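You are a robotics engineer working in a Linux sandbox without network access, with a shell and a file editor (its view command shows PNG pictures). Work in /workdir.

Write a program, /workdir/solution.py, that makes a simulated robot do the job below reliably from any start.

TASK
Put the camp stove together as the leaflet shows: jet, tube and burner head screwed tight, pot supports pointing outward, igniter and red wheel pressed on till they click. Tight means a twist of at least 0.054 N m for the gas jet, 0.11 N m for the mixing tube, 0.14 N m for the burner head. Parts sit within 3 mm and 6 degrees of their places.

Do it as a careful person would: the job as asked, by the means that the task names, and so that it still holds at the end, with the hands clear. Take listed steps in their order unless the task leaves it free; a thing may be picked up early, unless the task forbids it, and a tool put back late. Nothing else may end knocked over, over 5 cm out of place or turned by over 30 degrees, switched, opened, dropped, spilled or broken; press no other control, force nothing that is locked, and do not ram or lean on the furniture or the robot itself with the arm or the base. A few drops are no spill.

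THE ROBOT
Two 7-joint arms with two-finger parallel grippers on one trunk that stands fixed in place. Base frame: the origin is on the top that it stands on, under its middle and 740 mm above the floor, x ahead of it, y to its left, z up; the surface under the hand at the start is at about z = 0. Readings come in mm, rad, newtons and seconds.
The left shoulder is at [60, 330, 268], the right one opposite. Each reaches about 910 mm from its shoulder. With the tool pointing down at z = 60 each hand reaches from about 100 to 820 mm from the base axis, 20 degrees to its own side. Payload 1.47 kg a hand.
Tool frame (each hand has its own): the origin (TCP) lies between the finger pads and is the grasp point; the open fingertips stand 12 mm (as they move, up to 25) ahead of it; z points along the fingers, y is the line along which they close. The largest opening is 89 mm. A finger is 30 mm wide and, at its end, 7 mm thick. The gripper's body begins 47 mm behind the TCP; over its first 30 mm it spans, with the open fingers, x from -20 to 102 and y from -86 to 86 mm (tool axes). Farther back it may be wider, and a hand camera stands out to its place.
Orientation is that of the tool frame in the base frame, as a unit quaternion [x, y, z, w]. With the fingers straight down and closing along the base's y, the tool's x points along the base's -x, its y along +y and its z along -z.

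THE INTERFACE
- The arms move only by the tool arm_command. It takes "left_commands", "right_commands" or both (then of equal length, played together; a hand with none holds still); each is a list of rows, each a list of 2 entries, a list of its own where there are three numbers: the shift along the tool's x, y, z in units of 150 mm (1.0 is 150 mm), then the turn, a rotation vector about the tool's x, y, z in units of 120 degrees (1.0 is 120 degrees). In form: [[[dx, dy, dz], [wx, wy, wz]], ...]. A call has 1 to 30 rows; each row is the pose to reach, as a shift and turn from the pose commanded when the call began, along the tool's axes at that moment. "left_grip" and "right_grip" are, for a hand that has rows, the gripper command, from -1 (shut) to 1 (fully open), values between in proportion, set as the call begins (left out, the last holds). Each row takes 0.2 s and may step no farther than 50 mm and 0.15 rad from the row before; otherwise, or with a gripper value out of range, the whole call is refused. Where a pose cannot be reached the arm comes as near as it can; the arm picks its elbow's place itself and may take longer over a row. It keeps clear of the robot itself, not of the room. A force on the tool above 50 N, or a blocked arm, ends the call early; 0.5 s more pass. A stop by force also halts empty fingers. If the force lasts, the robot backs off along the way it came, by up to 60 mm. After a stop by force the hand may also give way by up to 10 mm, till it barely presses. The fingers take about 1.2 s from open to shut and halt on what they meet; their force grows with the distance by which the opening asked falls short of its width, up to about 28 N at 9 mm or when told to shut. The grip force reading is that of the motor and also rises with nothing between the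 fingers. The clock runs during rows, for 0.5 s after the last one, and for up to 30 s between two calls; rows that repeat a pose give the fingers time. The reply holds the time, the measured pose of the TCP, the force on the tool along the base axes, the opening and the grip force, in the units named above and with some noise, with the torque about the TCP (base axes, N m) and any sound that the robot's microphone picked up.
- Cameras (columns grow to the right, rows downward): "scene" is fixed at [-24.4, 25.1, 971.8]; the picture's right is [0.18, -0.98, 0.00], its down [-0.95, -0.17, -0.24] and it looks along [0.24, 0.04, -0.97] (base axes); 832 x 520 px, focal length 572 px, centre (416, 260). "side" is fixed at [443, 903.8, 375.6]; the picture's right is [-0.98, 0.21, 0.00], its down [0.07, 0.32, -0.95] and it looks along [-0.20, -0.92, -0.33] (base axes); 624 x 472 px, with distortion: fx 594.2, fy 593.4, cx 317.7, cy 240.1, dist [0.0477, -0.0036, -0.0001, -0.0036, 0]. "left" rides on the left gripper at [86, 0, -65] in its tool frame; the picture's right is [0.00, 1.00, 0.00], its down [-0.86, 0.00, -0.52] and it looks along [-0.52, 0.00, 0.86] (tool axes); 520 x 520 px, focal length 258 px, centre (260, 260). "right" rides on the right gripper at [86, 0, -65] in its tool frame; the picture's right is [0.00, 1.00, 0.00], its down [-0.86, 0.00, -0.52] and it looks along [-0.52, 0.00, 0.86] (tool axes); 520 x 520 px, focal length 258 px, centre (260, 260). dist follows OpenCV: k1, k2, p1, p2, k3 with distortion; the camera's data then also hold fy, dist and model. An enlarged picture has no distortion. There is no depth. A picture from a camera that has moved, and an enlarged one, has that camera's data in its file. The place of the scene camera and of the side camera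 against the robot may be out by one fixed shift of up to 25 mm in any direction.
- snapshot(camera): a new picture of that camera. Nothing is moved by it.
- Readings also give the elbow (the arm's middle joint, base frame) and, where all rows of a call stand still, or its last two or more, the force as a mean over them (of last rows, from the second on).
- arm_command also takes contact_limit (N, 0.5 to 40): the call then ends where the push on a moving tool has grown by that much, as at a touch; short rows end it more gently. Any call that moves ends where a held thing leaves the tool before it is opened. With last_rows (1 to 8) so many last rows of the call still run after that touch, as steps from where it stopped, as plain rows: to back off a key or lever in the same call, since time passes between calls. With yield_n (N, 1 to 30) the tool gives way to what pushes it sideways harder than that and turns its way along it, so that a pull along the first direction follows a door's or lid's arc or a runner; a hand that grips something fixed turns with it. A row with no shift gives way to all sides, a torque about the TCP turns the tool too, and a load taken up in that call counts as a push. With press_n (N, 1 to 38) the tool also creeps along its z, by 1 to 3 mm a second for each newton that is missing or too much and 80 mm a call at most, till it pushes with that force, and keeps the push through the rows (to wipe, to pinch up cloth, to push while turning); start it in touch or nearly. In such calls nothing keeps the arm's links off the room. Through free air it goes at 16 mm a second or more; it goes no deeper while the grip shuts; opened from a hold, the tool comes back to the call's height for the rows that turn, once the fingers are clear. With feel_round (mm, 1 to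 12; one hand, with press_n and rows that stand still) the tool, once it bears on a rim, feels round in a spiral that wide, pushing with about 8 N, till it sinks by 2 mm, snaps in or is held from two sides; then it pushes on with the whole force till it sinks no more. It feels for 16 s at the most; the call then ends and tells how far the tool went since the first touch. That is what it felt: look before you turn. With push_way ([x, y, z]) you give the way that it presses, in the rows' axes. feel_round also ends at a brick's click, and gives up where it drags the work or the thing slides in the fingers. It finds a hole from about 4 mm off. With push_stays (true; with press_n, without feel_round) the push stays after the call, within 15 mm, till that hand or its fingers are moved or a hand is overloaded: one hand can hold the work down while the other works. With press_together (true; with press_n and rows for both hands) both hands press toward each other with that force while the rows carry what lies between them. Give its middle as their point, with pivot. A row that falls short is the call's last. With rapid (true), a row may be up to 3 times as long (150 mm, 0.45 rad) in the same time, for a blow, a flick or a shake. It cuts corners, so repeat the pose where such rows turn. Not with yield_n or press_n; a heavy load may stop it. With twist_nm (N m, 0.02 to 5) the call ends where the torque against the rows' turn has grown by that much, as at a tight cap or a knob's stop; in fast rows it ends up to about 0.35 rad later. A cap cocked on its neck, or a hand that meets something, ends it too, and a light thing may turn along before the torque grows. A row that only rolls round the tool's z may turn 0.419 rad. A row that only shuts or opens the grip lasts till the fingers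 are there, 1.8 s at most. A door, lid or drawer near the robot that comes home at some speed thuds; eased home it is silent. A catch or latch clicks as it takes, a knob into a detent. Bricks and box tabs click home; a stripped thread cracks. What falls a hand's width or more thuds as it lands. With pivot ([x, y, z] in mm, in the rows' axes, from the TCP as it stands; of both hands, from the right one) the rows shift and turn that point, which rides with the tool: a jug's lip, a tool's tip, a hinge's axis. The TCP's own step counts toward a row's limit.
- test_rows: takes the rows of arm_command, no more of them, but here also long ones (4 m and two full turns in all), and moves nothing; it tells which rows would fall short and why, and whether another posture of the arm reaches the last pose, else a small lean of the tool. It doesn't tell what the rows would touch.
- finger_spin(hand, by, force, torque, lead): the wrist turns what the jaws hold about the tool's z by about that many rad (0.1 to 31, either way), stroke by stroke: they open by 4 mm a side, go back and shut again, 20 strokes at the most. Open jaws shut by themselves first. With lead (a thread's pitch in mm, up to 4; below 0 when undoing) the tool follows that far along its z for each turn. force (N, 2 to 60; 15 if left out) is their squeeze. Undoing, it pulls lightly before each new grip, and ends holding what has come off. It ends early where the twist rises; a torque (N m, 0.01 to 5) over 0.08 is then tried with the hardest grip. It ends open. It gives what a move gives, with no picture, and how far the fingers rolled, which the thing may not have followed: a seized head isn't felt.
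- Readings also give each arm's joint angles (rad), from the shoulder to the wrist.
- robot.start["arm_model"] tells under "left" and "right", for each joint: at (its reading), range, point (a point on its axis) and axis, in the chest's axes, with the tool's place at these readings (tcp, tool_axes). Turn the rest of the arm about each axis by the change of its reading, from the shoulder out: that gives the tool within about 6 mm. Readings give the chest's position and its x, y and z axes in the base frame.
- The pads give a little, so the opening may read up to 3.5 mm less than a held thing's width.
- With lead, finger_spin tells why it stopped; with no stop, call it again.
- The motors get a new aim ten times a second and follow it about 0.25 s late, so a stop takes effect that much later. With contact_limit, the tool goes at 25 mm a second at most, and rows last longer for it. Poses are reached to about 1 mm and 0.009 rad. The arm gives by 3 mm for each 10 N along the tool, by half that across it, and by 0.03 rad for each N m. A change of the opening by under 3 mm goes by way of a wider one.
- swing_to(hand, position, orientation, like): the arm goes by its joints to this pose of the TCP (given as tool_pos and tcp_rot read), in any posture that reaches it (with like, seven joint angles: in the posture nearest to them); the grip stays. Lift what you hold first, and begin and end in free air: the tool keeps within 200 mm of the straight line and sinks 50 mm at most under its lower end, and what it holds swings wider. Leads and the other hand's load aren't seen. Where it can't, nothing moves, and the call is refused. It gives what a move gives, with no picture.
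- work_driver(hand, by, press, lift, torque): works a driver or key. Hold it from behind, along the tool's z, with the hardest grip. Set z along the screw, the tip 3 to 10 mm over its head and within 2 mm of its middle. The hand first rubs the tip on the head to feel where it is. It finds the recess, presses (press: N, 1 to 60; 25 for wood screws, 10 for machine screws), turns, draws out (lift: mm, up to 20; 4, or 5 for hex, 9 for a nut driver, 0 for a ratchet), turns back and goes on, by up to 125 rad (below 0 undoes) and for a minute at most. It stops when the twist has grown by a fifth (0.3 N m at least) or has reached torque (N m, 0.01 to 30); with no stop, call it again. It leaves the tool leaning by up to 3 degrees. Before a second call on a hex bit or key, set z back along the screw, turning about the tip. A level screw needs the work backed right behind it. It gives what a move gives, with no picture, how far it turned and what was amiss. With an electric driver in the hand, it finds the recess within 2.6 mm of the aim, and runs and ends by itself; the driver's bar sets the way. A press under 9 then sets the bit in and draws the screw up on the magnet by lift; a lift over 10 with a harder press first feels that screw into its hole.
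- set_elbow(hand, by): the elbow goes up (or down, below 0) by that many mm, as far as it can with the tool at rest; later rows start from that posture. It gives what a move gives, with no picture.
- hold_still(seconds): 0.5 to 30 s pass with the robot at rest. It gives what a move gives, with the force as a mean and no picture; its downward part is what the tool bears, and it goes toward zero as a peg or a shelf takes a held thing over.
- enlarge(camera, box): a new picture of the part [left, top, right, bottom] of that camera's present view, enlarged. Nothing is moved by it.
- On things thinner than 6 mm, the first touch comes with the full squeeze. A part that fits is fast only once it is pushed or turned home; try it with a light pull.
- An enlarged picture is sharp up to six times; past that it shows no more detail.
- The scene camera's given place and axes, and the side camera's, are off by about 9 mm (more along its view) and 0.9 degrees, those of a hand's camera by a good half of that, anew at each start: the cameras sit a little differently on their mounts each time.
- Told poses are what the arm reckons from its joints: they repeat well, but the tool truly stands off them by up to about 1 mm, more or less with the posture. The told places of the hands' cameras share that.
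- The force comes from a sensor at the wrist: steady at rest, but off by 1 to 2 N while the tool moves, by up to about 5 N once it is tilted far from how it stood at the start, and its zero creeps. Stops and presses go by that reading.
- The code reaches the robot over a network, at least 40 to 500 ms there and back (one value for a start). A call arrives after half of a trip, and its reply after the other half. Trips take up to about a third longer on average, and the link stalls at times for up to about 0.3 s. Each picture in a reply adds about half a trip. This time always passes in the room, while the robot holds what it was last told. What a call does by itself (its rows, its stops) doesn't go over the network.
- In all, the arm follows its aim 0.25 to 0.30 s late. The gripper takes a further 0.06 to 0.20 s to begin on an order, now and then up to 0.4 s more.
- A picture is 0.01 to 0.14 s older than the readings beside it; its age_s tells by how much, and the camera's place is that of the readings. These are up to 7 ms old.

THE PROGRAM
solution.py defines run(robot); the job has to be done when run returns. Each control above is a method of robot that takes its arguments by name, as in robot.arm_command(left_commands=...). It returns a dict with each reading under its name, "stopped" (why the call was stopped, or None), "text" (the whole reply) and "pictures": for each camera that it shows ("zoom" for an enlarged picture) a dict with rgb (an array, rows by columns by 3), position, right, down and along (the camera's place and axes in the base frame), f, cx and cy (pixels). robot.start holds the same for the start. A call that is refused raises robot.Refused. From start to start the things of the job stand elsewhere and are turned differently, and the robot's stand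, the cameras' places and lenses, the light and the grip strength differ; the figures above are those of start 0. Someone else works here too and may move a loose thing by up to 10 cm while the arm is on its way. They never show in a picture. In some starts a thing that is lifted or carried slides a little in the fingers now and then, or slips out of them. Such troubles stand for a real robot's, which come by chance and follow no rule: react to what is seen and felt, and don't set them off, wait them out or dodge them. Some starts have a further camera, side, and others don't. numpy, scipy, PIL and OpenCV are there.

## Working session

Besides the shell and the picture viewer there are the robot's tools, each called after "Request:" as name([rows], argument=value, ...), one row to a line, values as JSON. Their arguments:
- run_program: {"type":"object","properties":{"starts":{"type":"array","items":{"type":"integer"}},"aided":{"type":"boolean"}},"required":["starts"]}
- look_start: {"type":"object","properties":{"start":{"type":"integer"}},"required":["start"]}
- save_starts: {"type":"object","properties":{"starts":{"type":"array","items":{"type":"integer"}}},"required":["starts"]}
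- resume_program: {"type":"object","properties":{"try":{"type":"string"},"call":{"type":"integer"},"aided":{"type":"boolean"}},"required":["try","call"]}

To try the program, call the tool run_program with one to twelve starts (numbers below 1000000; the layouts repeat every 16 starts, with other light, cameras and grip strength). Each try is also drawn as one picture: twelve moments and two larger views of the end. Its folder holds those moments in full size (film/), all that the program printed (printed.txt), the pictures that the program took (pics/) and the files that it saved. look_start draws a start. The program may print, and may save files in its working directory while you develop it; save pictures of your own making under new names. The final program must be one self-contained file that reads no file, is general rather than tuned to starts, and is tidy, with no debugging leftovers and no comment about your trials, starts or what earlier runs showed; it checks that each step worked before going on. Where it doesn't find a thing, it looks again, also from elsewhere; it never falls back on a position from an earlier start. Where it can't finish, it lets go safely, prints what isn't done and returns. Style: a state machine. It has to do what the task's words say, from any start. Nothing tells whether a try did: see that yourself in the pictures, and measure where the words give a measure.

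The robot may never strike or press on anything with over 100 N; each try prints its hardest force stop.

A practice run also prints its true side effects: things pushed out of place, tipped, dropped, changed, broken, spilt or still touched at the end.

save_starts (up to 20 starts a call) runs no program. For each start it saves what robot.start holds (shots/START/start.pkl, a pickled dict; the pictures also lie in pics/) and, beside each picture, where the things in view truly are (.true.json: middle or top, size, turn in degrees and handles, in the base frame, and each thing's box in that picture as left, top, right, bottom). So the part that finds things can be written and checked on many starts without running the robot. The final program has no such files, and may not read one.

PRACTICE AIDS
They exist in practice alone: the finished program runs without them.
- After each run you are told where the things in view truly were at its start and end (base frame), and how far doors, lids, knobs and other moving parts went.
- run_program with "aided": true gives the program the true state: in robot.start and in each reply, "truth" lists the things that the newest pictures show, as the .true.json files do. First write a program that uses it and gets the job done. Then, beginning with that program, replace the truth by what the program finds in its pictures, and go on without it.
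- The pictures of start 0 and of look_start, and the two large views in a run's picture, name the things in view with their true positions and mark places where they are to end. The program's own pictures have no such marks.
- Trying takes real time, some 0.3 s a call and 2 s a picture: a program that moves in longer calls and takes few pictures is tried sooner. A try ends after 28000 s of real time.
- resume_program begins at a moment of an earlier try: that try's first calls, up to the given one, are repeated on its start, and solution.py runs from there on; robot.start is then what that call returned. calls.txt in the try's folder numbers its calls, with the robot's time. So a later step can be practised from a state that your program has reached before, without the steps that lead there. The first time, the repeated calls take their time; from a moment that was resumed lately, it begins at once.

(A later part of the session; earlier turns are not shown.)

Request:
run_program(starts=[4000,4001,4002,4003,4004,4005,4006,4007,4008,4009])

```text
start 4000: the program ran to its end; ended at 894 s after 650 calls; force stops 0; side effects: none; picture: runs/036_start4000/film.png
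truly, at the start (base frame, mm): stove base middle [238.0, 104.0, 17.0], turned 110.0 degrees; air collar middle [398.0, 201.0, 9.0], turned 167.0 degrees; wind guard middle [486.0, 376.0, 7.0], turned 162.0 degrees; pot support middle [191.0, -145.0, 56.0], turned -85.0 degrees; pot support middle [238.0, -141.0, 56.0], turned -85.0 degrees; pot support middle [286.0, -137.0, 56.0], turned -85.0 degrees; pot support middle [334.0, -133.0, 56.0], turned -85.0 degrees; gas jet middle [187.0, 388.0, 8.0], turned 4.0 degrees; mixing tube middle [250.0, 377.0, 29.0], turned 30.0 degrees; burner head middle [429.0, 125.0, 16.0], turned 153.0 degrees; igniter middle [118.0, -155.0, 31.0], turned -125.0 degrees; valve wheel middle [253.0, 267.0, 9.0], turned -25.0 degrees; peg block middle [340.0, -38.0, 11.0], turned -90.0 degrees; slotted rest middle [262.0, -138.0, 14.0], turned -85.0 degrees; leaflet middle [603.0, 104.0, 133.0], turned -85.0 degrees
truly, at the end (base frame, mm): stove base middle [238.0, 102.0, 17.0], turned 108.0 degrees; air collar middle [224.0, 98.0, 23.0], turned -130.0 degrees; wind guard middle [222.0, 98.0, 66.0], turned 79.0 degrees; pot support middle [194.0, 40.0, 58.0], turned -117.0 degrees; pot support middle [253.0, 157.0, 58.0], turned 63.0 degrees; pot support middle [163.0, 127.0, 58.0], turned 153.0 degrees; pot support middle [280.0, 68.0, 58.0], turned -27.0 degrees; gas jet middle [223.0, 97.0, 34.0], turned 69.0 degrees; mixing tube middle [223.0, 97.0, 43.0], turned -131.0 degrees; burner head middle [223.0, 97.0, 77.0], turned -70.0 degrees; igniter middle [179.0, 83.0, 46.0], turned -48.0 degrees; valve wheel middle [310.0, 126.0, 31.0], turned -67.0 degrees
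gas jet: 0.10 N m after 2.99 turns
gas jet: 0.6 mm high, 0.4 mm aside, leaning by 0.2 degrees
mixing tube: 0.19 N m after 3.01 turns
mixing tube: 0.1 mm high, 0.0 mm aside, leaning by 0.1 degrees
air collar: 0.4 mm high, 0.8 mm aside, leaning by 0.1 degrees
carry: the wind guard has left the fingers
carry: the wind guard has left the fingers
carry: swing_to was refused: it found no way there; nothing moved
wind guard: -0.1 mm high, 0.4 mm aside, leaning by 0.0 degrees
burner head: 0.27 N m after 3.05 turns
burner head: -0.2 mm high, 0.2 mm aside, leaning by 0.1 degrees
igniter: -0.7 mm high, 0.1 mm aside, leaning by 0.1 degrees
pot support: -0.6 mm high, 1.2 mm aside, leaning by 0.4 degrees
pot support: -0.2 mm high, 0.4 mm aside, leaning by 0.2 degrees
pot support: -0.2 mm high, 1.1 mm aside, leaning by 3.2 degrees
pot support: -0.5 mm high, 1.2 mm aside, leaning by 3.5 degrees
valve wheel: 0.4 mm high, 0.4 mm aside, leaning by 0.3 degrees
The stove is put together.

start 4001: the program ran to its end; ended at 827 s after 575 calls; force stops 0; side effects: none; picture: runs/036_start4001/film.png
truly, at the start (base frame, mm): stove base middle [214.0, 46.0, 17.0], turned 58.0 degrees; air collar middle [164.0, 346.0, 9.0], turned 165.0 degrees; wind guard middle [388.0, 345.0, 7.0], turned -116.0 degrees; pot support middle [225.0, -242.0, 56.0], turned -90.0 degrees; pot support middle [273.0, -242.0, 56.0], turned -90.0 degrees; pot support middle [321.0, -242.0, 56.0], turned -90.0 degrees; pot support middle [369.0, -243.0, 56.0], turned -90.0 degrees; gas jet middle [357.0, -153.0, 8.0], turned -10.0 degrees; mixing tube middle [404.0, 236.0, 29.0], turned 153.0 degrees; burner head middle [387.0, 137.0, 16.0], turned -47.0 degrees; igniter middle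 [388.0, 33.0, 31.0], turned 169.0 degrees; valve wheel middle [91.0, -179.0, 9.0], turned -173.0 degrees; slotted rest middle [297.0, -241.0, 14.0], turned -90.0 degrees; leaflet middle [572.0, -41.0, 133.0], turned -79.0 degrees; peg block middle [290.0, -138.0, 11.0], turned -90.0 degrees
truly, at the end (base frame, mm): stove base middle [215.0, 45.0, 17.0], turned 56.0 degrees; air collar middle [202.0, 55.0, 23.0], turned 86.0 degrees; wind guard middle [202.0, 55.0, 66.0], turned -127.0 degrees; pot support middle [214.0, -9.0, 58.0], turned -79.0 degrees; pot support middle [139.0, 42.0, 58.0], turned -169.0 degrees; pot support middle [190.0, 119.0, 58.0], turned 101.0 degrees; pot support middle [266.0, 67.0, 58.0], turned 11.0 degrees; gas jet middle [202.0, 54.0, 34.0], turned 86.0 degrees; mixing tube middle [202.0, 54.0, 43.0], turned -45.0 degrees; burner head middle [202.0, 54.0, 77.0], turned 66.0 degrees; igniter middle [164.0, 80.0, 46.0], turned 30.0 degrees; valve wheel middle [278.0, 3.0, 31.0], turned 78.0 degrees
gas jet: 0.27 N m after 3.01 turns
gas jet: 0.4 mm high, 0.2 mm aside, leaning by 0.1 degrees
mixing tube: 0.19 N m after 2.98 turns
mixing tube: -0.0 mm high, 0.2 mm aside, leaning by 0.2 degrees
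grasp: the arm fell short
air collar: 0.3 mm high, 0.9 mm aside, leaning by 0.3 degrees
wind guard: -0.2 mm high, 0.5 mm aside, leaning by 0.1 degrees
burner head: 0.25 N m after 3.05 turns
burner head: -0.3 mm high, 0.1 mm aside, leaning by 0.1 degrees
igniter: 0.4 mm high, 0.5 mm aside, leaning by 0.0 degrees
pot support: -0.1 mm high, 0.3 mm aside, leaning by 0.1 degrees
pot support: -0.5 mm high, 1.3 mm aside, leaning by 0.9 degrees
pot support: -0.5 mm high, 0.8 mm aside, leaning by 0.4 degrees
pot support: 0.3 mm high, 0.7 mm aside, leaning by 2.4 degrees
valve wheel: -0.2 mm high, 0.7 mm aside, leaning by 0.2 degrees
The stove is put together.

start 4002: the program ran to its end; ended at 1095 s after 647 calls; force stops 0; side effects: none; picture: runs/036_start4002/film.png
truly, at the start (base frame, mm): stove base middle [153.0, 100.0, 17.0], turned -7.0 degrees; air collar middle [410.0, 40.0, 9.0], turned 121.0 degrees; wind guard middle [394.0, 287.0, 7.0], turned 37.0 degrees; pot support middle [167.0, -166.0, 56.0], turned -92.0 degrees; pot support middle [215.0, -168.0, 56.0], turned -92.0 degrees; pot support middle [263.0, -170.0, 56.0], turned -92.0 degrees; pot support middle [311.0, -172.0, 56.0], turned -92.0 degrees; gas jet middle [76.0, -76.0, 8.0], turned 19.0 degrees; mixing tube middle [355.0, 184.0, 29.0], turned -28.0 degrees; burner head middle [148.0, 251.0, 16.0], turned -178.0 degrees; igniter middle [299.0, -263.0, 31.0], turned 27.0 degrees; valve wheel middle [327.0, 74.0, 9.0], turned 139.0 degrees; leaflet middle [570.0, 56.0, 133.0], turned -93.0 degrees; peg block middle [290.0, -88.0, 11.0], turned -90.0 degrees; slotted rest middle [239.0, -168.0, 14.0], turned -92.0 degrees
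truly, at the end (base frame, mm): stove base middle [153.0, 99.0, 17.0], turned -7.0 degrees; air collar middle [155.0, 114.0, 23.0], turned 70.0 degrees; wind guard middle [154.0, 115.0, 66.0], turned 55.0 degrees; pot support middle [194.0, 64.0, 58.0], turned -52.0 degrees; pot support middle [103.0, 76.0, 58.0], turned -142.0 degrees; pot support middle [205.0, 155.0, 58.0], turned 39.0 degrees; pot support middle [113.0, 167.0, 58.0], turned 129.0 degrees; gas jet middle [155.0, 115.0, 34.0], turned 53.0 degrees; mixing tube middle [155.0, 115.0, 43.0], turned 87.0 degrees; burner head middle [155.0, 115.0, 77.0], turned -96.0 degrees; igniter middle [160.0, 161.0, 46.0], turned 114.0 degrees; valve wheel middle [144.0, 23.0, 31.0], turned 179.0 degrees
aim: swing_to was refused: it found no way there; nothing moved
gas jet: 0.14 N m after 3.05 turns
gas jet: 0.8 mm high, 0.6 mm aside, leaning by 0.1 degrees
mixing tube: 0.20 N m after 2.98 turns
mixing tube: -0.1 mm high, 0.1 mm aside, leaning by 0.0 degrees
air collar: 0.3 mm high, 0.6 mm aside, leaning by 0.4 degrees
wind guard: 0.0 mm high, 0.4 mm aside, leaning by 0.1 degrees
burner head: 0.25 N m after 3.05 turns
burner head: -0.2 mm high, 0.1 mm aside, leaning by 0.1 degrees
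igniter: 0.5 mm high, 0.3 mm aside, leaning by 0.1 degrees
pot support: -0.2 mm high, 0.6 mm aside, leaning by 0.1 degrees
pot support: -0.5 mm high, 0.4 mm aside, leaning by 2.0 degrees
pot support: -0.4 mm high, 1.0 mm aside, leaning by 0.6 degrees
pot support: 0.0 mm high, 0.4 mm aside, leaning by 2.8 degrees
valve wheel: 0.3 mm high, 0.1 mm aside, leaning by 0.2 degrees
The stove is put together.

start 4003: the program ran to its end; ended at 829 s after 522 calls; force stops 0; side effects: none; picture: runs/036_start4003/film.png
truly, at the start (base frame, mm): stove base middle [272.0, 40.0, 17.0], turned -88.0 degrees; air collar middle [330.0, 370.0, 9.0], turned 167.0 degrees; wind guard middle [21.0, 175.0, 7.0], turned 58.0 degrees; pot support middle [71.0, -146.0, 56.0], turned -105.0 degrees; pot support middle [117.0, -159.0, 56.0], turned -105.0 degrees; pot support middle [164.0, -171.0, 56.0], turned -105.0 degrees; pot support middle [210.0, -183.0, 56.0], turned -105.0 degrees; gas jet middle [214.0, 269.0, 8.0], turned 154.0 degrees; mixing tube middle [252.0, 350.0, 29.0], turned -128.0 degrees; burner head middle [235.0, 207.0, 16.0], turned 94.0 degrees; igniter middle [141.0, 129.0, 31.0], turned 3.0 degrees; valve wheel middle [177.0, -277.0, 9.0], turned -66.0 degrees; leaflet middle [549.0, 96.0, 133.0], turned -87.0 degrees; peg block middle [290.0, -88.0, 11.0], turned -90.0 degrees; slotted rest middle [141.0, -164.0, 14.0], turned -105.0 degrees
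truly, at the end (base frame, mm): stove base middle [273.0, 40.0, 17.0], turned -88.0 degrees; air collar middle [289.0, 41.0, 23.0], turned -162.0 degrees; wind guard middle [288.0, 41.0, 66.0], turned 53.0 degrees; pot support middle [242.0, -8.0, 58.0], turned -133.0 degrees; pot support middle [240.0, 83.0, 58.0], turned 137.0 degrees; pot support middle [337.0, -5.0, 58.0], turned -43.0 degrees; pot support middle [333.0, 88.0, 58.0], turned 47.0 degrees; gas jet middle [288.0, 41.0, 34.0], turned -98.0 degrees; mixing tube middle [288.0, 41.0, 43.0], turned -7.0 degrees; burner head middle [288.0, 41.0, 77.0], turned -161.0 degrees; igniter middle [334.0, 42.0, 46.0], turned 65.0 degrees; valve wheel middle [196.0, 38.0, 31.0], turned 55.0 degrees
gas jet: 0.10 N m after 2.99 turns
gas jet: 0.7 mm high, 0.5 mm aside, leaning by 0.1 degrees
mixing tube: 0.19 N m after 2.99 turns
mixing tube: -0.2 mm high, 0.2 mm aside, leaning by 0.2 degrees
air collar: 0.1 mm high, 0.3 mm aside, leaning by 0.6 degrees
wind guard: -0.1 mm high, 0.3 mm aside, leaning by 0.2 degrees
burner head: 0.25 N m after 3.05 turns
burner head: -0.3 mm high, 0.1 mm aside, leaning by 0.2 degrees
igniter: 0.6 mm high, 0.5 mm aside, leaning by 0.1 degrees
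pot support: 0.0 mm high, 0.7 mm aside, leaning by 3.9 degrees
pot support: -0.8 mm high, 1.3 mm aside, leaning by 1.9 degrees
pot support: 0.1 mm high, 0.7 mm aside, leaning by 4.0 degrees
pot support: -0.2 mm high, 0.4 mm aside, leaning by 0.1 degrees
valve wheel: 0.5 mm high, 0.2 mm aside, leaning by 0.2 degrees
The stove is put together.

start 4004: the program ran to its end; ended at 805 s after 565 calls; force stops 0; side effects: none; picture: runs/036_start4004/film.png
truly, at the start (base frame, mm): stove base middle [211.0, 88.0, 17.0], turned 95.0 degrees; air collar middle [388.0, 248.0, 9.0], turned -134.0 degrees; wind guard middle [278.0, 350.0, 7.0], turned -17.0 degrees; pot support middle [103.0, -121.0, 56.0], turned -94.0 degrees; pot support middle [150.0, -124.0, 56.0], turned -94.0 degrees; pot support middle [198.0, -127.0, 56.0], turned -94.0 degrees; pot support middle [246.0, -131.0, 56.0], turned -94.0 degrees; gas jet middle [46.0, 203.0, 8.0], turned 154.0 degrees; mixing tube middle [121.0, 202.0, 29.0], turned -172.0 degrees; burner head middle [401.0, 130.0, 16.0], turned 153.0 degrees; igniter middle [357.0, 75.0, 31.0], turned 79.0 degrees; valve wheel middle [427.0, -162.0, 9.0], turned -71.0 degrees; leaflet middle [591.0, 137.0, 133.0], turned -90.0 degrees; peg block middle [290.0, -38.0, 11.0], turned -90.0 degrees; slotted rest middle [174.0, -125.0, 14.0], turned -94.0 degrees
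truly, at the end (base frame, mm): stove base middle [211.0, 88.0, 17.0], turned 94.0 degrees; air collar middle [195.0, 87.0, 23.0], turned -85.0 degrees; wind guard middle [196.0, 87.0, 66.0], turned -79.0 degrees; pot support middle [151.0, 37.0, 58.0], turned -131.0 degrees; pot support middle [245.0, 43.0, 58.0], turned -41.0 degrees; pot support middle [239.0, 135.0, 58.0], turned 48.0 degrees; pot support middle [149.0, 131.0, 58.0], turned 139.0 degrees; gas jet middle [195.0, 87.0, 34.0], turned -71.0 degrees; mixing tube middle [195.0, 87.0, 43.0], turned -18.0 degrees; burner head middle [195.0, 87.0, 77.0], turned -56.0 degrees; igniter middle [150.0, 84.0, 46.0], turned -52.0 degrees; valve wheel middle [287.0, 93.0, 31.0], turned -7.0 degrees
gas jet: 0.11 N m after 3.01 turns
gas jet: 0.8 mm high, 0.6 mm aside, leaning by 0.1 degrees
mixing tube: 0.19 N m after 3.00 turns
mixing tube: 0.1 mm high, 0.0 mm aside, leaning by 0.1 degrees
air collar: 0.3 mm high, 0.8 mm aside, leaning by 0.7 degrees
wind guard: -0.1 mm high, 0.3 mm aside, leaning by 0.1 degrees
burner head: 0.27 N m after 3.05 turns
burner head: -0.3 mm high, 0.2 mm aside, leaning by 0.1 degrees
igniter: -0.0 mm high, 0.3 mm aside, leaning by 0.3 degrees
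pot support: 0.2 mm high, 0.8 mm aside, leaning by 3.9 degrees
pot support: 0.2 mm high, 0.7 mm aside, leaning by 2.3 degrees
pot support: -0.1 mm high, 1.4 mm aside, leaning by 0.7 degrees
pot support: -0.5 mm high, 0.4 mm aside, leaning by 1.9 degrees
valve wheel: 0.1 mm high, 0.1 mm aside, leaning by 0.0 degrees
The stove is put together.

start 4005: the program ran to its end; ended at 746 s after 537 calls; force stops 0; side effects: none; picture: runs/036_start4005/film.png
truly, at the start (base frame, mm): stove base middle [275.0, 138.0, 17.0], turned -91.0 degrees; air collar middle [415.0, 386.0, 9.0], turned -81.0 degrees; wind guard middle [240.0, 397.0, 7.0], turned 121.0 degrees; pot support middle [216.0, -139.0, 56.0], turned -83.0 degrees; pot support middle [264.0, -133.0, 56.0], turned -83.0 degrees; pot support middle [312.0, -127.0, 56.0], turned -83.0 degrees; pot support middle [359.0, -121.0, 56.0], turned -83.0 degrees; gas jet middle [325.0, -38.0, 8.0], turned 74.0 degrees; mixing tube middle [469.0, 447.0, 29.0], turned 151.0 degrees; burner head middle [425.0, 89.0, 16.0], turned 153.0 degrees; igniter middle [235.0, 281.0, 31.0], turned 47.0 degrees; valve wheel middle [421.0, 28.0, 9.0], turned 13.0 degrees; slotted rest middle [288.0, -129.0, 14.0], turned -83.0 degrees; peg block middle [340.0, 12.0, 11.0], turned -90.0 degrees; leaflet middle [631.0, 255.0, 133.0], turned -84.0 degrees
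truly, at the end (base frame, mm): stove base middle [275.0, 139.0, 17.0], turned -92.0 degrees; air collar middle [290.0, 138.0, 23.0], turned -48.0 degrees; wind guard middle [290.0, 138.0, 66.0], turned 69.0 degrees; pot support middle [241.0, 93.0, 58.0], turned -137.0 degrees; pot support middle [339.0, 183.0, 58.0], turned 43.0 degrees; pot support middle [246.0, 185.0, 58.0], turned 133.0 degrees; pot support middle [336.0, 89.0, 58.0], turned -47.0 degrees; gas jet middle [290.0, 138.0, 34.0], turned -152.0 degrees; mixing tube middle [290.0, 138.0, 43.0], turned 45.0 degrees; burner head middle [290.0, 138.0, 77.0], turned -60.0 degrees; igniter middle [336.0, 137.0, 46.0], turned 74.0 degrees; valve wheel middle [198.0, 141.0, 31.0], turned -154.0 degrees
gas jet: 0.24 N m after 3.01 turns
gas jet: 0.7 mm high, 0.6 mm aside, leaning by 0.0 degrees
mixing tube: 0.19 N m after 2.99 turns
mixing tube: -0.0 mm high, 0.2 mm aside, leaning by 0.0 degrees
air collar: 0.4 mm high, 0.3 mm aside, leaning by 0.6 degrees
wind guard: -0.1 mm high, 0.3 mm aside, leaning by 0.0 degrees
burner head: 0.27 N m after 3.05 turns
burner head: -0.3 mm high, 0.1 mm aside, leaning by 0.1 degrees
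igniter: 0.0 mm high, 0.1 mm aside, leaning by 0.1 degrees
pot support: -0.2 mm high, 0.8 mm aside, leaning by 3.5 degrees
pot support: 0.2 mm high, 0.9 mm aside, leaning by 3.6 degrees
pot support: 0.4 mm high, 0.7 mm aside, leaning by 2.9 degrees
pot support: -0.6 mm high, 1.0 mm aside, leaning by 0.7 degrees
valve wheel: -0.1 mm high, 0.2 mm aside, leaning by 0.2 degrees
The stove is put together.

start 4006: the program ran to its end; ended at 876 s after 520 calls; force stops 0; side effects: none; picture: runs/036_start4006/film.png
truly, at the start (base frame, mm): stove base middle [363.0, -268.0, 17.0], turned -52.0 degrees; air collar middle [367.0, -45.0, 9.0], turned -114.0 degrees; wind guard middle [99.0, -183.0, 7.0], turned -101.0 degrees; pot support middle [433.0, -550.0, 56.0], turned -46.0 degrees; pot support middle [467.0, -517.0, 56.0], turned -46.0 degrees; pot support middle [502.0, -483.0, 56.0], turned -46.0 degrees; pot support middle [536.0, -450.0, 56.0], turned -46.0 degrees; gas jet middle [231.0, -312.0, 8.0], turned -99.0 degrees; mixing tube middle [494.0, -194.0, 29.0], turned -94.0 degrees; burner head middle [251.0, -141.0, 16.0], turned 111.0 degrees; igniter middle [396.0, -434.0, 31.0], turned 138.0 degrees; valve wheel middle [597.0, -244.0, 9.0], turned -7.0 degrees; slotted rest middle [484.0, -499.0, 14.0], turned -46.0 degrees; leaflet middle [630.0, -34.0, 133.0], turned -47.0 degrees; peg block middle [515.0, -317.0, 11.0], turned -45.0 degrees
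truly, at the end (base frame, mm): stove base middle [363.0, -268.0, 17.0], turned -52.0 degrees; air collar middle [376.0, -258.0, 23.0], turned -106.0 degrees; wind guard middle [375.0, -259.0, 66.0], turned -144.0 degrees; pot support middle [442.0, -266.0, 58.0], turned -7.0 degrees; pot support middle [384.0, -192.0, 58.0], turned 83.0 degrees; pot support middle [368.0, -325.0, 58.0], turned -97.0 degrees; pot support middle [309.0, -250.0, 58.0], turned 173.0 degrees; gas jet middle [376.0, -258.0, 34.0], turned 53.0 degrees; mixing tube middle [376.0, -258.0, 43.0], turned 109.0 degrees; burner head middle [376.0, -258.0, 77.0], turned -110.0 degrees; igniter middle [412.0, -230.0, 46.0], turned 115.0 degrees; valve wheel middle [303.0, -315.0, 31.0], turned -150.0 degrees
gas jet: 0.29 N m after 3.01 turns
gas jet: 0.9 mm high, 0.5 mm aside, leaning by 0.0 degrees
mixing tube: 0.20 N m after 2.98 turns
mixing tube: -0.2 mm high, 0.1 mm aside, leaning by 0.1 degrees
air collar: 0.3 mm high, 0.5 mm aside, leaning by 0.4 degrees
wind guard: -0.1 mm high, 0.4 mm aside, leaning by 0.1 degrees
burner head: 0.32 N m after 3.05 turns
burner head: -0.3 mm high, 0.2 mm aside, leaning by 0.1 degrees
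igniter: 0.7 mm high, 0.4 mm aside, leaning by 0.2 degrees
pot support: -0.0 mm high, 0.7 mm aside, leaning by 3.7 degrees
pot support: -0.0 mm high, 1.1 mm aside, leaning by 4.0 degrees
pot support: 0.0 mm high, 1.2 mm aside, leaning by 4.1 degrees
pot support: -0.1 mm high, 0.6 mm aside, leaning by 3.8 degrees
valve wheel: 0.2 mm high, 0.1 mm aside, leaning by 0.2 degrees
The stove is put together.

start 4007: the program ran to its end; ended at 922 s after 561 calls; force stops 0; side effects: none; picture: runs/036_start4007/film.png
truly, at the start (base frame, mm): stove base middle [275.0, 114.0, 17.0], turned 83.0 degrees; air collar middle [475.0, 196.0, 9.0], turned 77.0 degrees; wind guard middle [260.0, 413.0, 7.0], turned -158.0 degrees; pot support middle [210.0, -128.0, 56.0], turned -93.0 degrees; pot support middle [258.0, -131.0, 56.0], turned -93.0 degrees; pot support middle [306.0, -134.0, 56.0], turned -93.0 degrees; pot support middle [354.0, -136.0, 56.0], turned -93.0 degrees; gas jet middle [220.0, 229.0, 8.0], turned 0.0 degrees; mixing tube middle [263.0, 264.0, 29.0], turned -4.0 degrees; burner head middle [73.0, 71.0, 16.0], turned -99.0 degrees; igniter middle [358.0, -249.0, 31.0], turned 141.0 degrees; valve wheel middle [174.0, -13.0, 9.0], turned -23.0 degrees; leaflet middle [635.0, 172.0, 133.0], turned -96.0 degrees; slotted rest middle [282.0, -131.0, 14.0], turned -93.0 degrees; peg block middle [340.0, -38.0, 11.0], turned -90.0 degrees
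truly, at the end (base frame, mm): stove base middle [275.0, 114.0, 17.0], turned 83.0 degrees; air collar middle [260.0, 115.0, 23.0], turned 115.0 degrees; wind guard middle [259.0, 116.0, 66.0], turned 143.0 degrees; pot support middle [207.0, 75.0, 58.0], turned -142.0 degrees; pot support middle [312.0, 157.0, 58.0], turned 38.0 degrees; pot support middle [220.0, 166.0, 58.0], turned 128.0 degrees; pot support middle [301.0, 63.0, 58.0], turned -52.0 degrees; gas jet middle [260.0, 116.0, 34.0], turned 98.0 degrees; mixing tube middle [260.0, 116.0, 43.0], turned -176.0 degrees; burner head middle [260.0, 116.0, 77.0], turned -76.0 degrees; igniter middle [214.0, 121.0, 46.0], turned -30.0 degrees; valve wheel middle [351.0, 105.0, 31.0], turned 45.0 degrees
gas jet: 0.24 N m after 3.00 turns
gas jet: 0.5 mm high, 0.4 mm aside, leaning by 0.2 degrees
mixing tube: 0.20 N m after 2.99 turns
mixing tube: -0.1 mm high, 0.2 mm aside, leaning by 0.1 degrees
air collar: 0.4 mm high, 0.5 mm aside, leaning by 0.2 degrees
wind guard: -0.2 mm high, 0.5 mm aside, leaning by 0.1 degrees
burner head: 0.24 N m after 3.04 turns
burner head: -0.5 mm high, 0.2 mm aside, leaning by 0.0 degrees
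carry: swing_to was refused: it found no way there; nothing moved
igniter: -0.2 mm high, 0.3 mm aside, leaning by 0.4 degrees
pot support: 0.2 mm high, 0.6 mm aside, leaning by 3.8 degrees
pot support: 0.2 mm high, 0.8 mm aside, leaning by 3.8 degrees
pot support: 0.4 mm high, 0.8 mm aside, leaning by 4.0 degrees
pot support: -0.4 mm high, 0.2 mm aside, leaning by 0.3 degrees
valve wheel: 0.5 mm high, 0.2 mm aside, leaning by 0.2 degrees
The stove is put together.

start 4008: the program ran to its end; ended at 738 s after 530 calls; force stops 0; side effects: none; picture: runs/036_start4008/film.png
truly, at the start (base frame, mm): stove base middle [308.0, 76.0, 17.0], turned -107.0 degrees; air collar middle [417.0, 269.0, 9.0], turned -57.0 degrees; wind guard middle [286.0, 406.0, 7.0], turned -92.0 degrees; pot support middle [143.0, -201.0, 56.0], turned -80.0 degrees; pot support middle [191.0, -192.0, 56.0], turned -80.0 degrees; pot support middle [238.0, -184.0, 56.0], turned -80.0 degrees; pot support middle [285.0, -176.0, 56.0], turned -80.0 degrees; gas jet middle [249.0, -53.0, 8.0], turned -162.0 degrees; mixing tube middle [125.0, 235.0, 29.0], turned 33.0 degrees; burner head middle [323.0, 220.0, 16.0], turned -146.0 degrees; igniter middle [443.0, -86.0, 31.0], turned -2.0 degrees; valve wheel middle [406.0, -182.0, 9.0], turned 57.0 degrees; peg block middle [340.0, -88.0, 11.0], turned -90.0 degrees; leaflet middle [599.0, 131.0, 133.0], turned -88.0 degrees; slotted rest middle [214.0, -187.0, 14.0], turned -80.0 degrees
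truly, at the end (base frame, mm): stove base middle [308.0, 76.0, 17.0], turned -107.0 degrees; air collar middle [324.0, 71.0, 23.0], turned -44.0 degrees; wind guard middle [323.0, 72.0, 66.0], turned -130.0 degrees; pot support middle [264.0, 40.0, 58.0], turned -153.0 degrees; pot support middle [380.0, 103.0, 58.0], turned 28.0 degrees; pot support middle [292.0, 130.0, 58.0], turned 118.0 degrees; pot support middle [354.0, 14.0, 58.0], turned -63.0 degrees; gas jet middle [323.0, 72.0, 34.0], turned -17.0 degrees; mixing tube middle [323.0, 72.0, 43.0], turned 166.0 degrees; burner head middle [323.0, 72.0, 77.0], turned -16.0 degrees; igniter middle [367.0, 58.0, 46.0], turned 26.0 degrees; valve wheel middle [235.0, 99.0, 31.0], turned 175.0 degrees
gas jet: 0.20 N m after 3.00 turns
gas jet: 0.4 mm high, 0.2 mm aside, leaning by 0.3 degrees
mixing tube: 0.19 N m after 2.98 turns
mixing tube: -0.2 mm high, 0.1 mm aside, leaning by 0.0 degrees
air collar: 0.2 mm high, 0.6 mm aside, leaning by 0.6 degrees
wind guard: -0.1 mm high, 0.2 mm aside, leaning by 0.1 degrees
burner head: 0.24 N m after 3.05 turns
burner head: -0.2 mm high, 0.1 mm aside, leaning by 0.1 degrees
igniter: -0.5 mm high, 0.4 mm aside, leaning by 0.0 degrees
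pot support: -0.1 mm high, 0.6 mm aside, leaning by 3.6 degrees
pot support: -0.5 mm high, 0.7 mm aside, leaning by 1.5 degrees
pot support: 0.0 mm high, 1.3 mm aside, leaning by 2.5 degrees
pot support: -0.3 mm high, 0.6 mm aside, leaning by 0.5 degrees
valve wheel: 0.5 mm high, 0.4 mm aside, leaning by 0.3 degrees
The stove is put together.

start 4009: the program ran to its end; ended at 754 s after 494 calls; force stops 0; side effects: none; picture: runs/036_start4009/film.png
truly, at the start (base frame, mm): stove base middle [248.0, 156.0, 17.0], turned 91.0 degrees; air collar middle [322.0, 285.0, 9.0], turned 90.0 degrees; wind guard middle [230.0, 403.0, 7.0], turned 153.0 degrees; pot support middle [191.0, -124.0, 56.0], turned -87.0 degrees; pot support middle [239.0, -122.0, 56.0], turned -87.0 degrees; pot support middle [287.0, -119.0, 56.0], turned -87.0 degrees; pot support middle [335.0, -117.0, 56.0], turned -87.0 degrees; gas jet middle [264.0, 305.0, 8.0], turned 30.0 degrees; mixing tube middle [316.0, 419.0, 29.0], turned -170.0 degrees; burner head middle [235.0, 10.0, 16.0], turned 20.0 degrees; igniter middle [179.0, 50.0, 31.0], turned -32.0 degrees; valve wheel middle [420.0, 131.0, 9.0], turned -32.0 degrees; leaflet middle [623.0, 77.0, 133.0], turned -101.0 degrees; slotted rest middle [263.0, -119.0, 14.0], turned -87.0 degrees; peg block middle [340.0, 12.0, 11.0], turned -90.0 degrees
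truly, at the end (base frame, mm): stove base middle [247.0, 157.0, 17.0], turned 90.0 degrees; air collar middle [232.0, 158.0, 23.0], turned 120.0 degrees; wind guard middle [454.0, 23.0, 7.0], turned -132.0 degrees; pot support middle [171.0, -119.0, 56.0], turned -89.0 degrees; pot support middle [217.0, -118.0, 56.0], turned -89.0 degrees; pot support middle [266.0, -117.0, 56.0], turned -89.0 degrees; pot support middle [313.0, -116.0, 56.0], turned -89.0 degrees; gas jet middle [232.0, 157.0, 34.0], turned 150.0 degrees; mixing tube middle [232.0, 157.0, 43.0], turned -107.0 degrees; burner head middle [235.0, 10.0, 16.0], turned 20.0 degrees; igniter middle [179.0, 50.0, 31.0], turned -32.0 degrees; valve wheel middle [420.0, 131.0, 9.0], turned -32.0 degrees
gas jet: 0.14 N m after 3.00 turns
gas jet: 0.8 mm high, 0.5 mm aside, leaning by 0.0 degrees
carry: the mixing tube has left the fingers
mixing tube: 0.19 N m after 2.99 turns
mixing tube: -0.0 mm high, 0.1 mm aside, leaning by 0.0 degrees
air collar: 0.3 mm high, 0.4 mm aside, leaning by 0.7 degrees
lower: the wind guard met something on the way down
lower: the wind guard met something on the way down
lower: the wind guard met something on the way down
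lower: the wind guard met something on the way down
lower: the wind guard met something on the way down
lower: the wind guard met something on the way down
lower: the wind guard met something on the way down
lower: the wind guard met something on the way down
lower: the wind guard met something on the way down
lower: the wind guard met something on the way down
lower: the wind guard met something on the way down
lower: the wind guard met something on the way down
lower: the wind guard met something on the way down
lower: the wind guard met something on the way down
lower: the wind guard met something on the way down
lower: the wind guard met something on the way down
lower: the wind guard met something on the way down
lower: the wind guard met something on the way down
lower: the wind guard met something on the way down
lower: the wind guard met something on the way down
carry: swing_to was refused: it found no way there; nothing moved
carry: swing_to was refused: it found no way there; nothing moved
carry: swing_to was refused: it found no way there; nothing moved
carry: the arm fell short
carry: swing_to was refused: it found no way there; nothing moved
lower: the wind guard met something on the way down
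lower: the wind guard met something on the way down
lower: the wind guard met something on the way down
Not done: wind guard, burner head, igniter, pot support, pot support, pot support, pot support, valve wheel
```

```bash
cd /workdir; cat > /tmp/m.py <<'EOF'
import cv2,numpy as np
ims=[cv2.resize(cv2.imread(f'/workdir/runs/036_start{s}/film.png')[600:,:],(640,200),interpolation=cv2.INTER_AREA) for s in range(4000,4010)]
cv2.imwrite('/tmp/ends.png',np.vstack([np.hstack(ims[i:i+2]) for i in range(0,10,2)]))
EOF
python3 /tmp/m.py; awk '{printf "%s:%s:%s ", $1,$2,substr($4,1,3)} NR%12==0{print ""}' runs/036_start4009/calls.txt | sed -n 17,42p; ls runs/036_start4009/pics | grep png | tr '\n' ' '
```

```text
193:302.8:arm 194:302.9:enl 195:303.9:arm 196:303.9:enl 197:305.1:arm 198:306.1:arm 199:307.1:arm 200:313.7:arm 201:314.9:arm 202:315.9:arm 203:316.9:arm 204:317.8:arm 
205:317.9:enl 206:319.1:arm 207:319.1:enl 208:321.4:arm 209:323.4:swi 210:325.0:arm 211:325.8:arm 212:325.8:enl 213:327.4:swi 214:328.6:arm 215:329.5:arm 216:329.5:enl 
217:330.6:arm 218:332.2:arm 219:333.3:arm 220:334.3:arm 221:336.2:arm 222:337.8:arm 223:338.6:arm 224:338.7:enl 225:339.6:arm 226:339.7:enl 227:341.2:arm 228:343.7:swi 
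229:344.7:arm 230:345.5:arm 231:345.6:enl 232:346.6:arm 233:346.6:enl 234:348.4:arm 235:352.6:swi 236:353.7:arm 237:354.5:arm 238:358.6:arm 239:360.8:arm 240:362.9:swi 
241:367.1:swi 242:368.5:swi 243:369.5:arm 244:370.3:arm 245:370.3:enl 246:371.3:arm 247:371.4:enl 248:373.1:arm 249:374.5:swi 250:377.8:swi 251:379.4:swi 252:380.4:arm 
253:381.3:arm 254:385.4:arm 255:387.6:arm 256:389.9:swi 257:395.5:swi 258:397.1:swi 259:398.3:arm 260:399.1:arm 261:399.2:enl 262:400.1:arm 263:400.2:enl 264:401.8:arm 
265:403.9:arm 266:406.3:arm 267:408.5:swi 268:414.3:swi 269:416.0:swi 270:417.2:arm 271:418.0:arm 272:418.0:enl 273:419.0:arm 274:419.1:enl 275:420.8:arm 276:422.3:arm 
277:424.5:arm 278:426.3:arm 279:427.1:arm 280:427.2:enl 281:428.1:arm 282:428.2:enl 283:429.8:arm 284:431.4:arm 285:433.6:arm 286:435.8:swi 287:441.7:swi 288:443.3:swi 
289:444.5:arm 290:445.3:arm 291:445.4:enl 292:446.3:arm 293:446.4:enl 294:447.9:arm 295:450.2:arm 296:452.6:arm 297:454.8:swi 298:461.4:swi 299:463.2:swi 300:464.4:arm 
301:465.2:arm 302:465.3:enl 303:466.2:arm 304:466.3:enl 305:467.9:arm 306:469.1:arm 307:471.1:arm 308:473.0:arm 309:474.2:arm 310:475.0:arm 311:475.1:enl 312:476.0:arm 
313:476.1:enl 314:477.8:arm 315:480.0:arm 316:482.4:arm 317:484.6:swi 318:490.8:swi 319:492.4:swi 320:493.7:arm 321:494.5:arm 322:494.5:enl 323:495.5:arm 324:495.6:enl 
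325:497.2:arm 326:499.4:arm 327:501.8:arm 328:503.6:arm 329:504.5:arm 330:504.5:enl 331:505.5:arm 332:505.5:enl 333:507.2:arm 334:509.4:arm 335:511.8:arm 336:514.0:swi 
337:518.3:swi 338:520.5:swi 339:521.9:arm 340:522.7:arm 341:522.8:enl 342:523.7:arm 343:523.8:enl 344:525.5:arm 345:527.7:arm 346:530.1:arm 347:532.7:swi 348:536.3:swi 
349:537.8:swi 350:539.0:arm 351:539.8:arm 352:539.9:enl 353:540.9:arm 354:540.9:enl 355:542.6:arm 356:544.9:arm 357:547.3:arm 358:549.5:swi 359:550.5:swi 360:552.1:swi 
361:553.5:arm 362:554.3:arm 363:554.3:enl 364:555.3:arm 365:555.3:enl 366:556.9:arm 367:558.9:arm 368:561.1:arm 369:563.3:swi 370:568.8:swi 371:570.4:swi 372:571.6:arm 
373:572.4:arm 374:573.2:arm 375:573.3:enl 376:574.3:arm 377:574.3:enl 378:575.9:arm 379:577.0:arm 380:579.0:arm 381:581.1:swi 382:587.1:swi 383:589.8:swi 384:591.0:arm 
385:591.8:arm 386:591.9:enl 387:592.9:arm 388:592.9:enl 389:594.6:arm 390:596.7:arm 391:598.9:arm 392:601.2:arm 393:602.5:arm 394:603.2:arm 395:603.3:enl 396:604.2:arm 
397:604.3:enl 398:606.0:arm 399:607.9:arm 400:610.2:arm 401:612.6:swi 402:618.8:swi 403:620.4:swi 404:621.6:arm 405:622.5:arm 406:622.5:enl 407:623.5:arm 408:623.5:enl 
409:625.1:arm 410:627.3:arm 411:629.8:arm 412:631.7:arm 413:632.5:arm 414:632.5:enl 415:633.5:arm 416:633.6:enl 417:635.1:arm 418:637.3:arm 419:639.8:arm 420:641.1:arm 
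421:643.1:arm 422:644.7:arm 423:644.8:enl 424:645.7:arm 425:645.8:enl 426:647.3:arm 427:649.4:arm 428:651.6:arm 429:653.5:arm 430:654.3:arm 431:654.4:enl 432:655.3:arm 
433:655.4:enl 434:656.9:arm 435:659.0:arm 436:661.4:arm 437:662.9:arm 438:664.3:arm 439:665.8:arm 440:668.2:arm 441:669.4:arm 442:670.2:arm 443:672.2:arm 444:673.4:arm 
445:675.6:swi 446:682.5:swi 447:683.4:arm 448:690.3:swi 449:691.9:swi 450:693.2:arm 451:694.1:arm 452:694.1:enl 453:695.1:arm 454:695.1:enl 455:696.7:arm 456:698.8:arm 
457:701.2:arm 458:703.6:arm 459:704.8:arm 460:705.6:arm 461:705.7:enl 462:706.7:arm 463:706.7:enl 464:708.2:arm 465:710.4:arm 466:712.8:arm 467:715.0:swi 468:721.3:swi 
469:722.9:swi 470:724.1:arm 471:724.9:arm 472:725.0:enl 473:725.9:arm 474:726.0:enl 475:727.5:arm 476:729.6:arm 477:731.8:arm 478:734.2:arm 479:735.6:arm 480:736.4:arm 
481:736.5:enl 482:737.4:arm 483:737.5:enl 484:739.5:arm 485:742.4:arm 486:743.4:arm 487:745.6:arm 488:747.2:swi 489:752.9:swi 490:753.7:arm 000_left.png 000_right.png 000_scene.png 000_side.png 004_scene.png 008_zoom.png 011_zoom.png 015_zoom.png 019_zoom.png 025_zoom.png 029_zoom.png 033_zoom.png 037_zoom.png 044_zoom.png 049_zoom.png 056_zoom.png 063_zoom.png 065_zoom.png 110_zoom.png 112_zoom.png 118_zoom.png 121_zoom.png 128_zoom.png 135_zoom.png 139_zoom.png 143_zoom.png 146_zoom.png 149_zoom.png 160_zoom.png 165_zoom.png 167_zoom.png 205_zoom.png 207_zoom.png 213_zoom.png 216_zoom.png 223_zoom.png 228_zoom.png 230_zoom.png 240_zoom.png 242_zoom.png 247_zoom.png 251_zoom.png 260_zoom.png 262_zoom.png 267_zoom.png 269_zoom.png 283_zoom.png 285_zoom.png 300_zoom.png 302_zoom.png 312_zoom.png 314_zoom.png 320_zoom.png 322_zoom.png 332_zoom.png 334_zoom.png 344_zoom.png 346_zoom.png 353_zoom.png 355_zoom.png 365_zoom.png 367_zoom.png 373_zoom.png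 376_zoom.png 385_zoom.png 387_zoom.png 397_zoom.png 399_zoom.png 408_zoom.png 410_zoom.png 421_zoom.png 423_zoom.png 433_zoom.png 435_zoom.png 442_zoom.png 444_zoom.png 454_zoom.png 456_zoom.png 462_zoom.png 464_zoom.png 471_zoom.png 473_zoom.png 479_zoom.png 482_zoom.png 506_zoom.png 508_zoom.png 515_zoom.png 517_zoom.png 526_zoom.png 528_zoom.png 536_zoom.png 538_zoom.png 
```

View /workdir/runs/036_start4009/film.png

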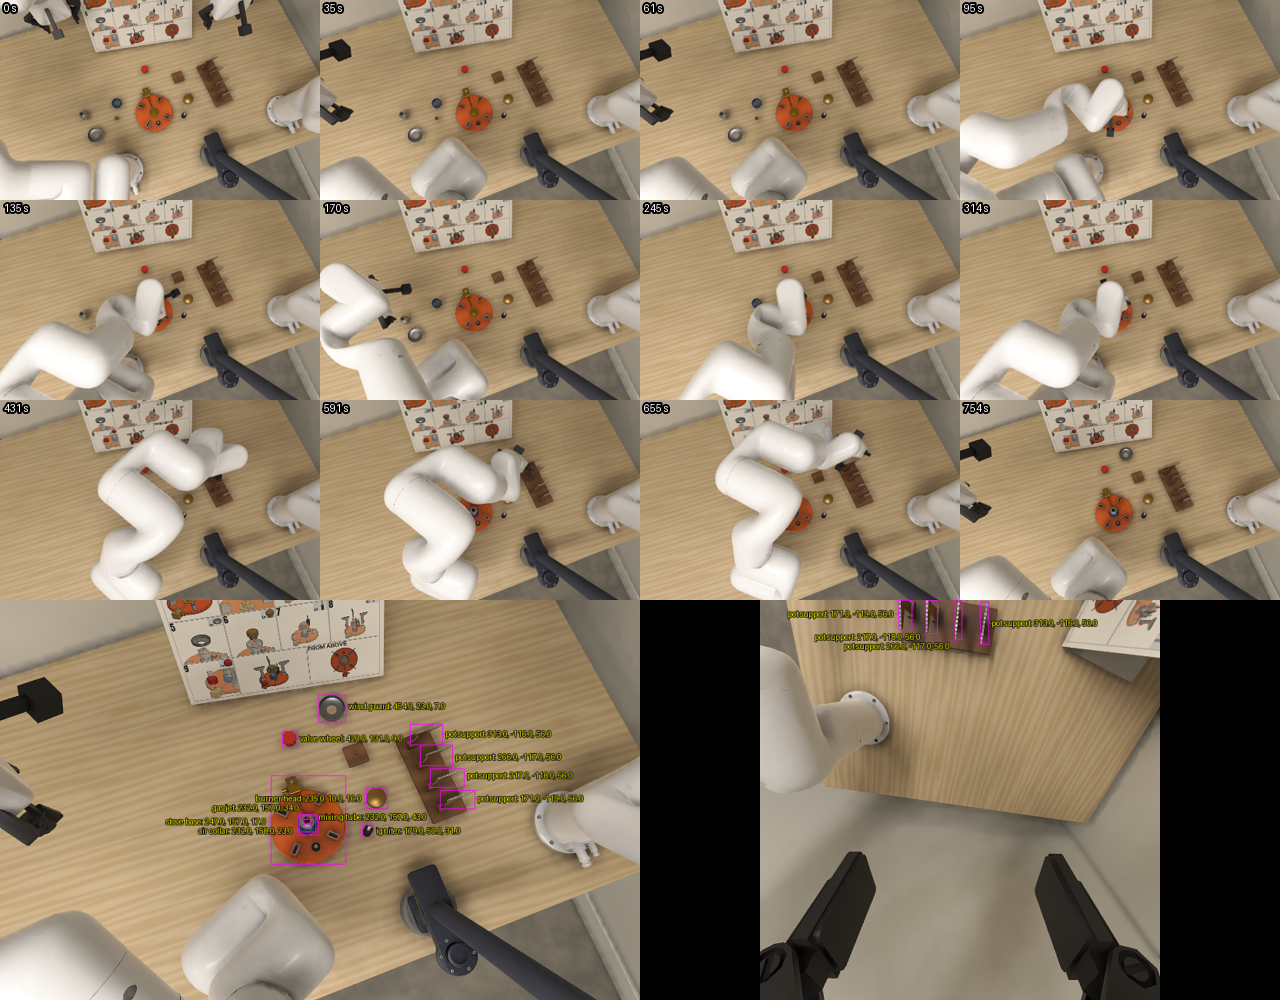

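View /tmp/ends.png

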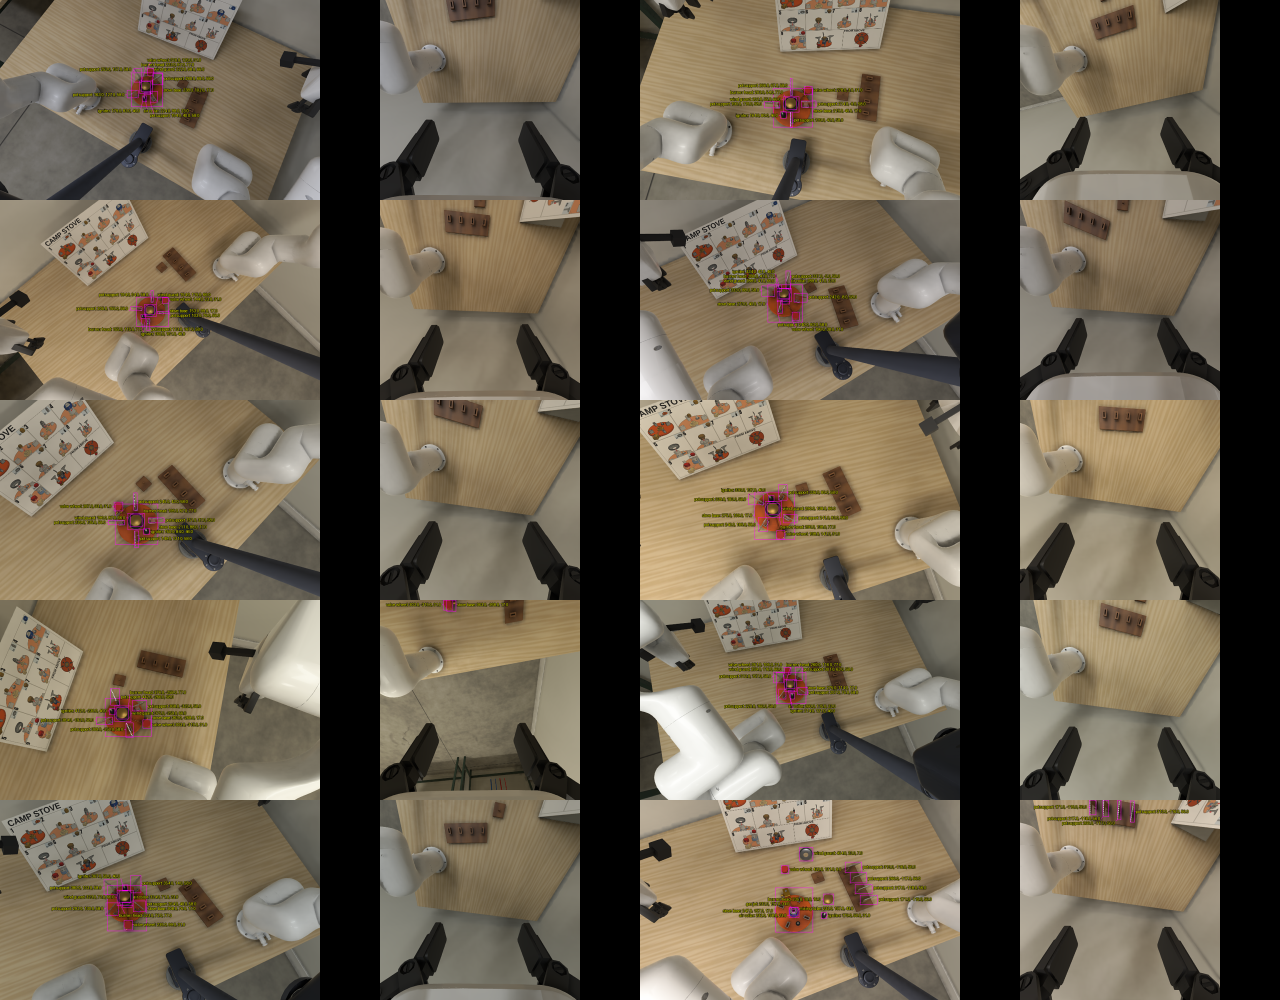

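```bash
cd /workdir && cmp solution.py /tmp/solution_036.py && echo same && python -m py_compile solution.py && echo compiles && wc -l solution.py && grep -nE "open\(|pickle|np\.load|imread|imwrite|\.save\(|truth|runs/|start0" solution.py | head; ls runs | tail -12; echo; tail -40 runs/036_start4009/printed.txt
```

```text
same
compiles
2437 solution.py
034_start3009
035_start3009
036_start4000
036_start4001
036_start4002
036_start4003
036_start4004
036_start4005
036_start4006
036_start4007
036_start4008
036_start4009

gas jet: 0.14 N m after 3.00 turns
gas jet: 0.8 mm high, 0.5 mm aside, leaning by 0.0 degrees
carry: the mixing tube has left the fingers
mixing tube: 0.19 N m after 2.99 turns
mixing tube: -0.0 mm high, 0.1 mm aside, leaning by 0.0 degrees
air collar: 0.3 mm high, 0.4 mm aside, leaning by 0.7 degrees
lower: the wind guard met something on the way down
lower: the wind guard met something on the way down
lower: the wind guard met something on the way down
lower: the wind guard met something on the way down
lower: the wind guard met something on the way down
lower: the wind guard met something on the way down
lower: the wind guard met something on the way down
lower: the wind guard met something on the way down
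lower: the wind guard met something on the way down
lower: the wind guard met something on the way down
lower: the wind guard met something on the way down
lower: the wind guard met something on the way down
lower: the wind guard met something on the way down
lower: the wind guard met something on the way down
lower: the wind guard met something on the way down
lower: the wind guard met something on the way down
lower: the wind guard met something on the way down
lower: the wind guard met something on the way down
lower: the wind guard met something on the way down
lower: the wind guard met something on the way down
carry: swing_to was refused: it found no way there; nothing moved
carry: swing_to was refused: it found no way there; nothing moved
carry: swing_to was refused: it found no way there; nothing moved
carry: the arm fell short
carry: swing_to was refused: it found no way there; nothing moved
lower: the wind guard met something on the way down
lower: the wind guard met something on the way down
lower: the wind guard met something on the way down
Not done: wind guard, burner head, igniter, pot support, pot support, pot support, pot support, valve wheel
```

```bash
cd /workdir && for s in 4000 4001 4002 4003 4004 4005 4006 4007 4008; do echo "== $s"; grep -iE "slip|drop|not done|refus|fell|lost|thud|twist|done" runs/036_start$s/printed.txt | head -14; done
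```

```text
== 4000
carry: swing_to was refused: it found no way there; nothing moved
== 4001
grasp: the arm fell short
== 4002
aim: swing_to was refused: it found no way there; nothing moved
== 4003
== 4004
== 4005
== 4006
== 4007
carry: swing_to was refused: it found no way there; nothing moved
== 4008
```

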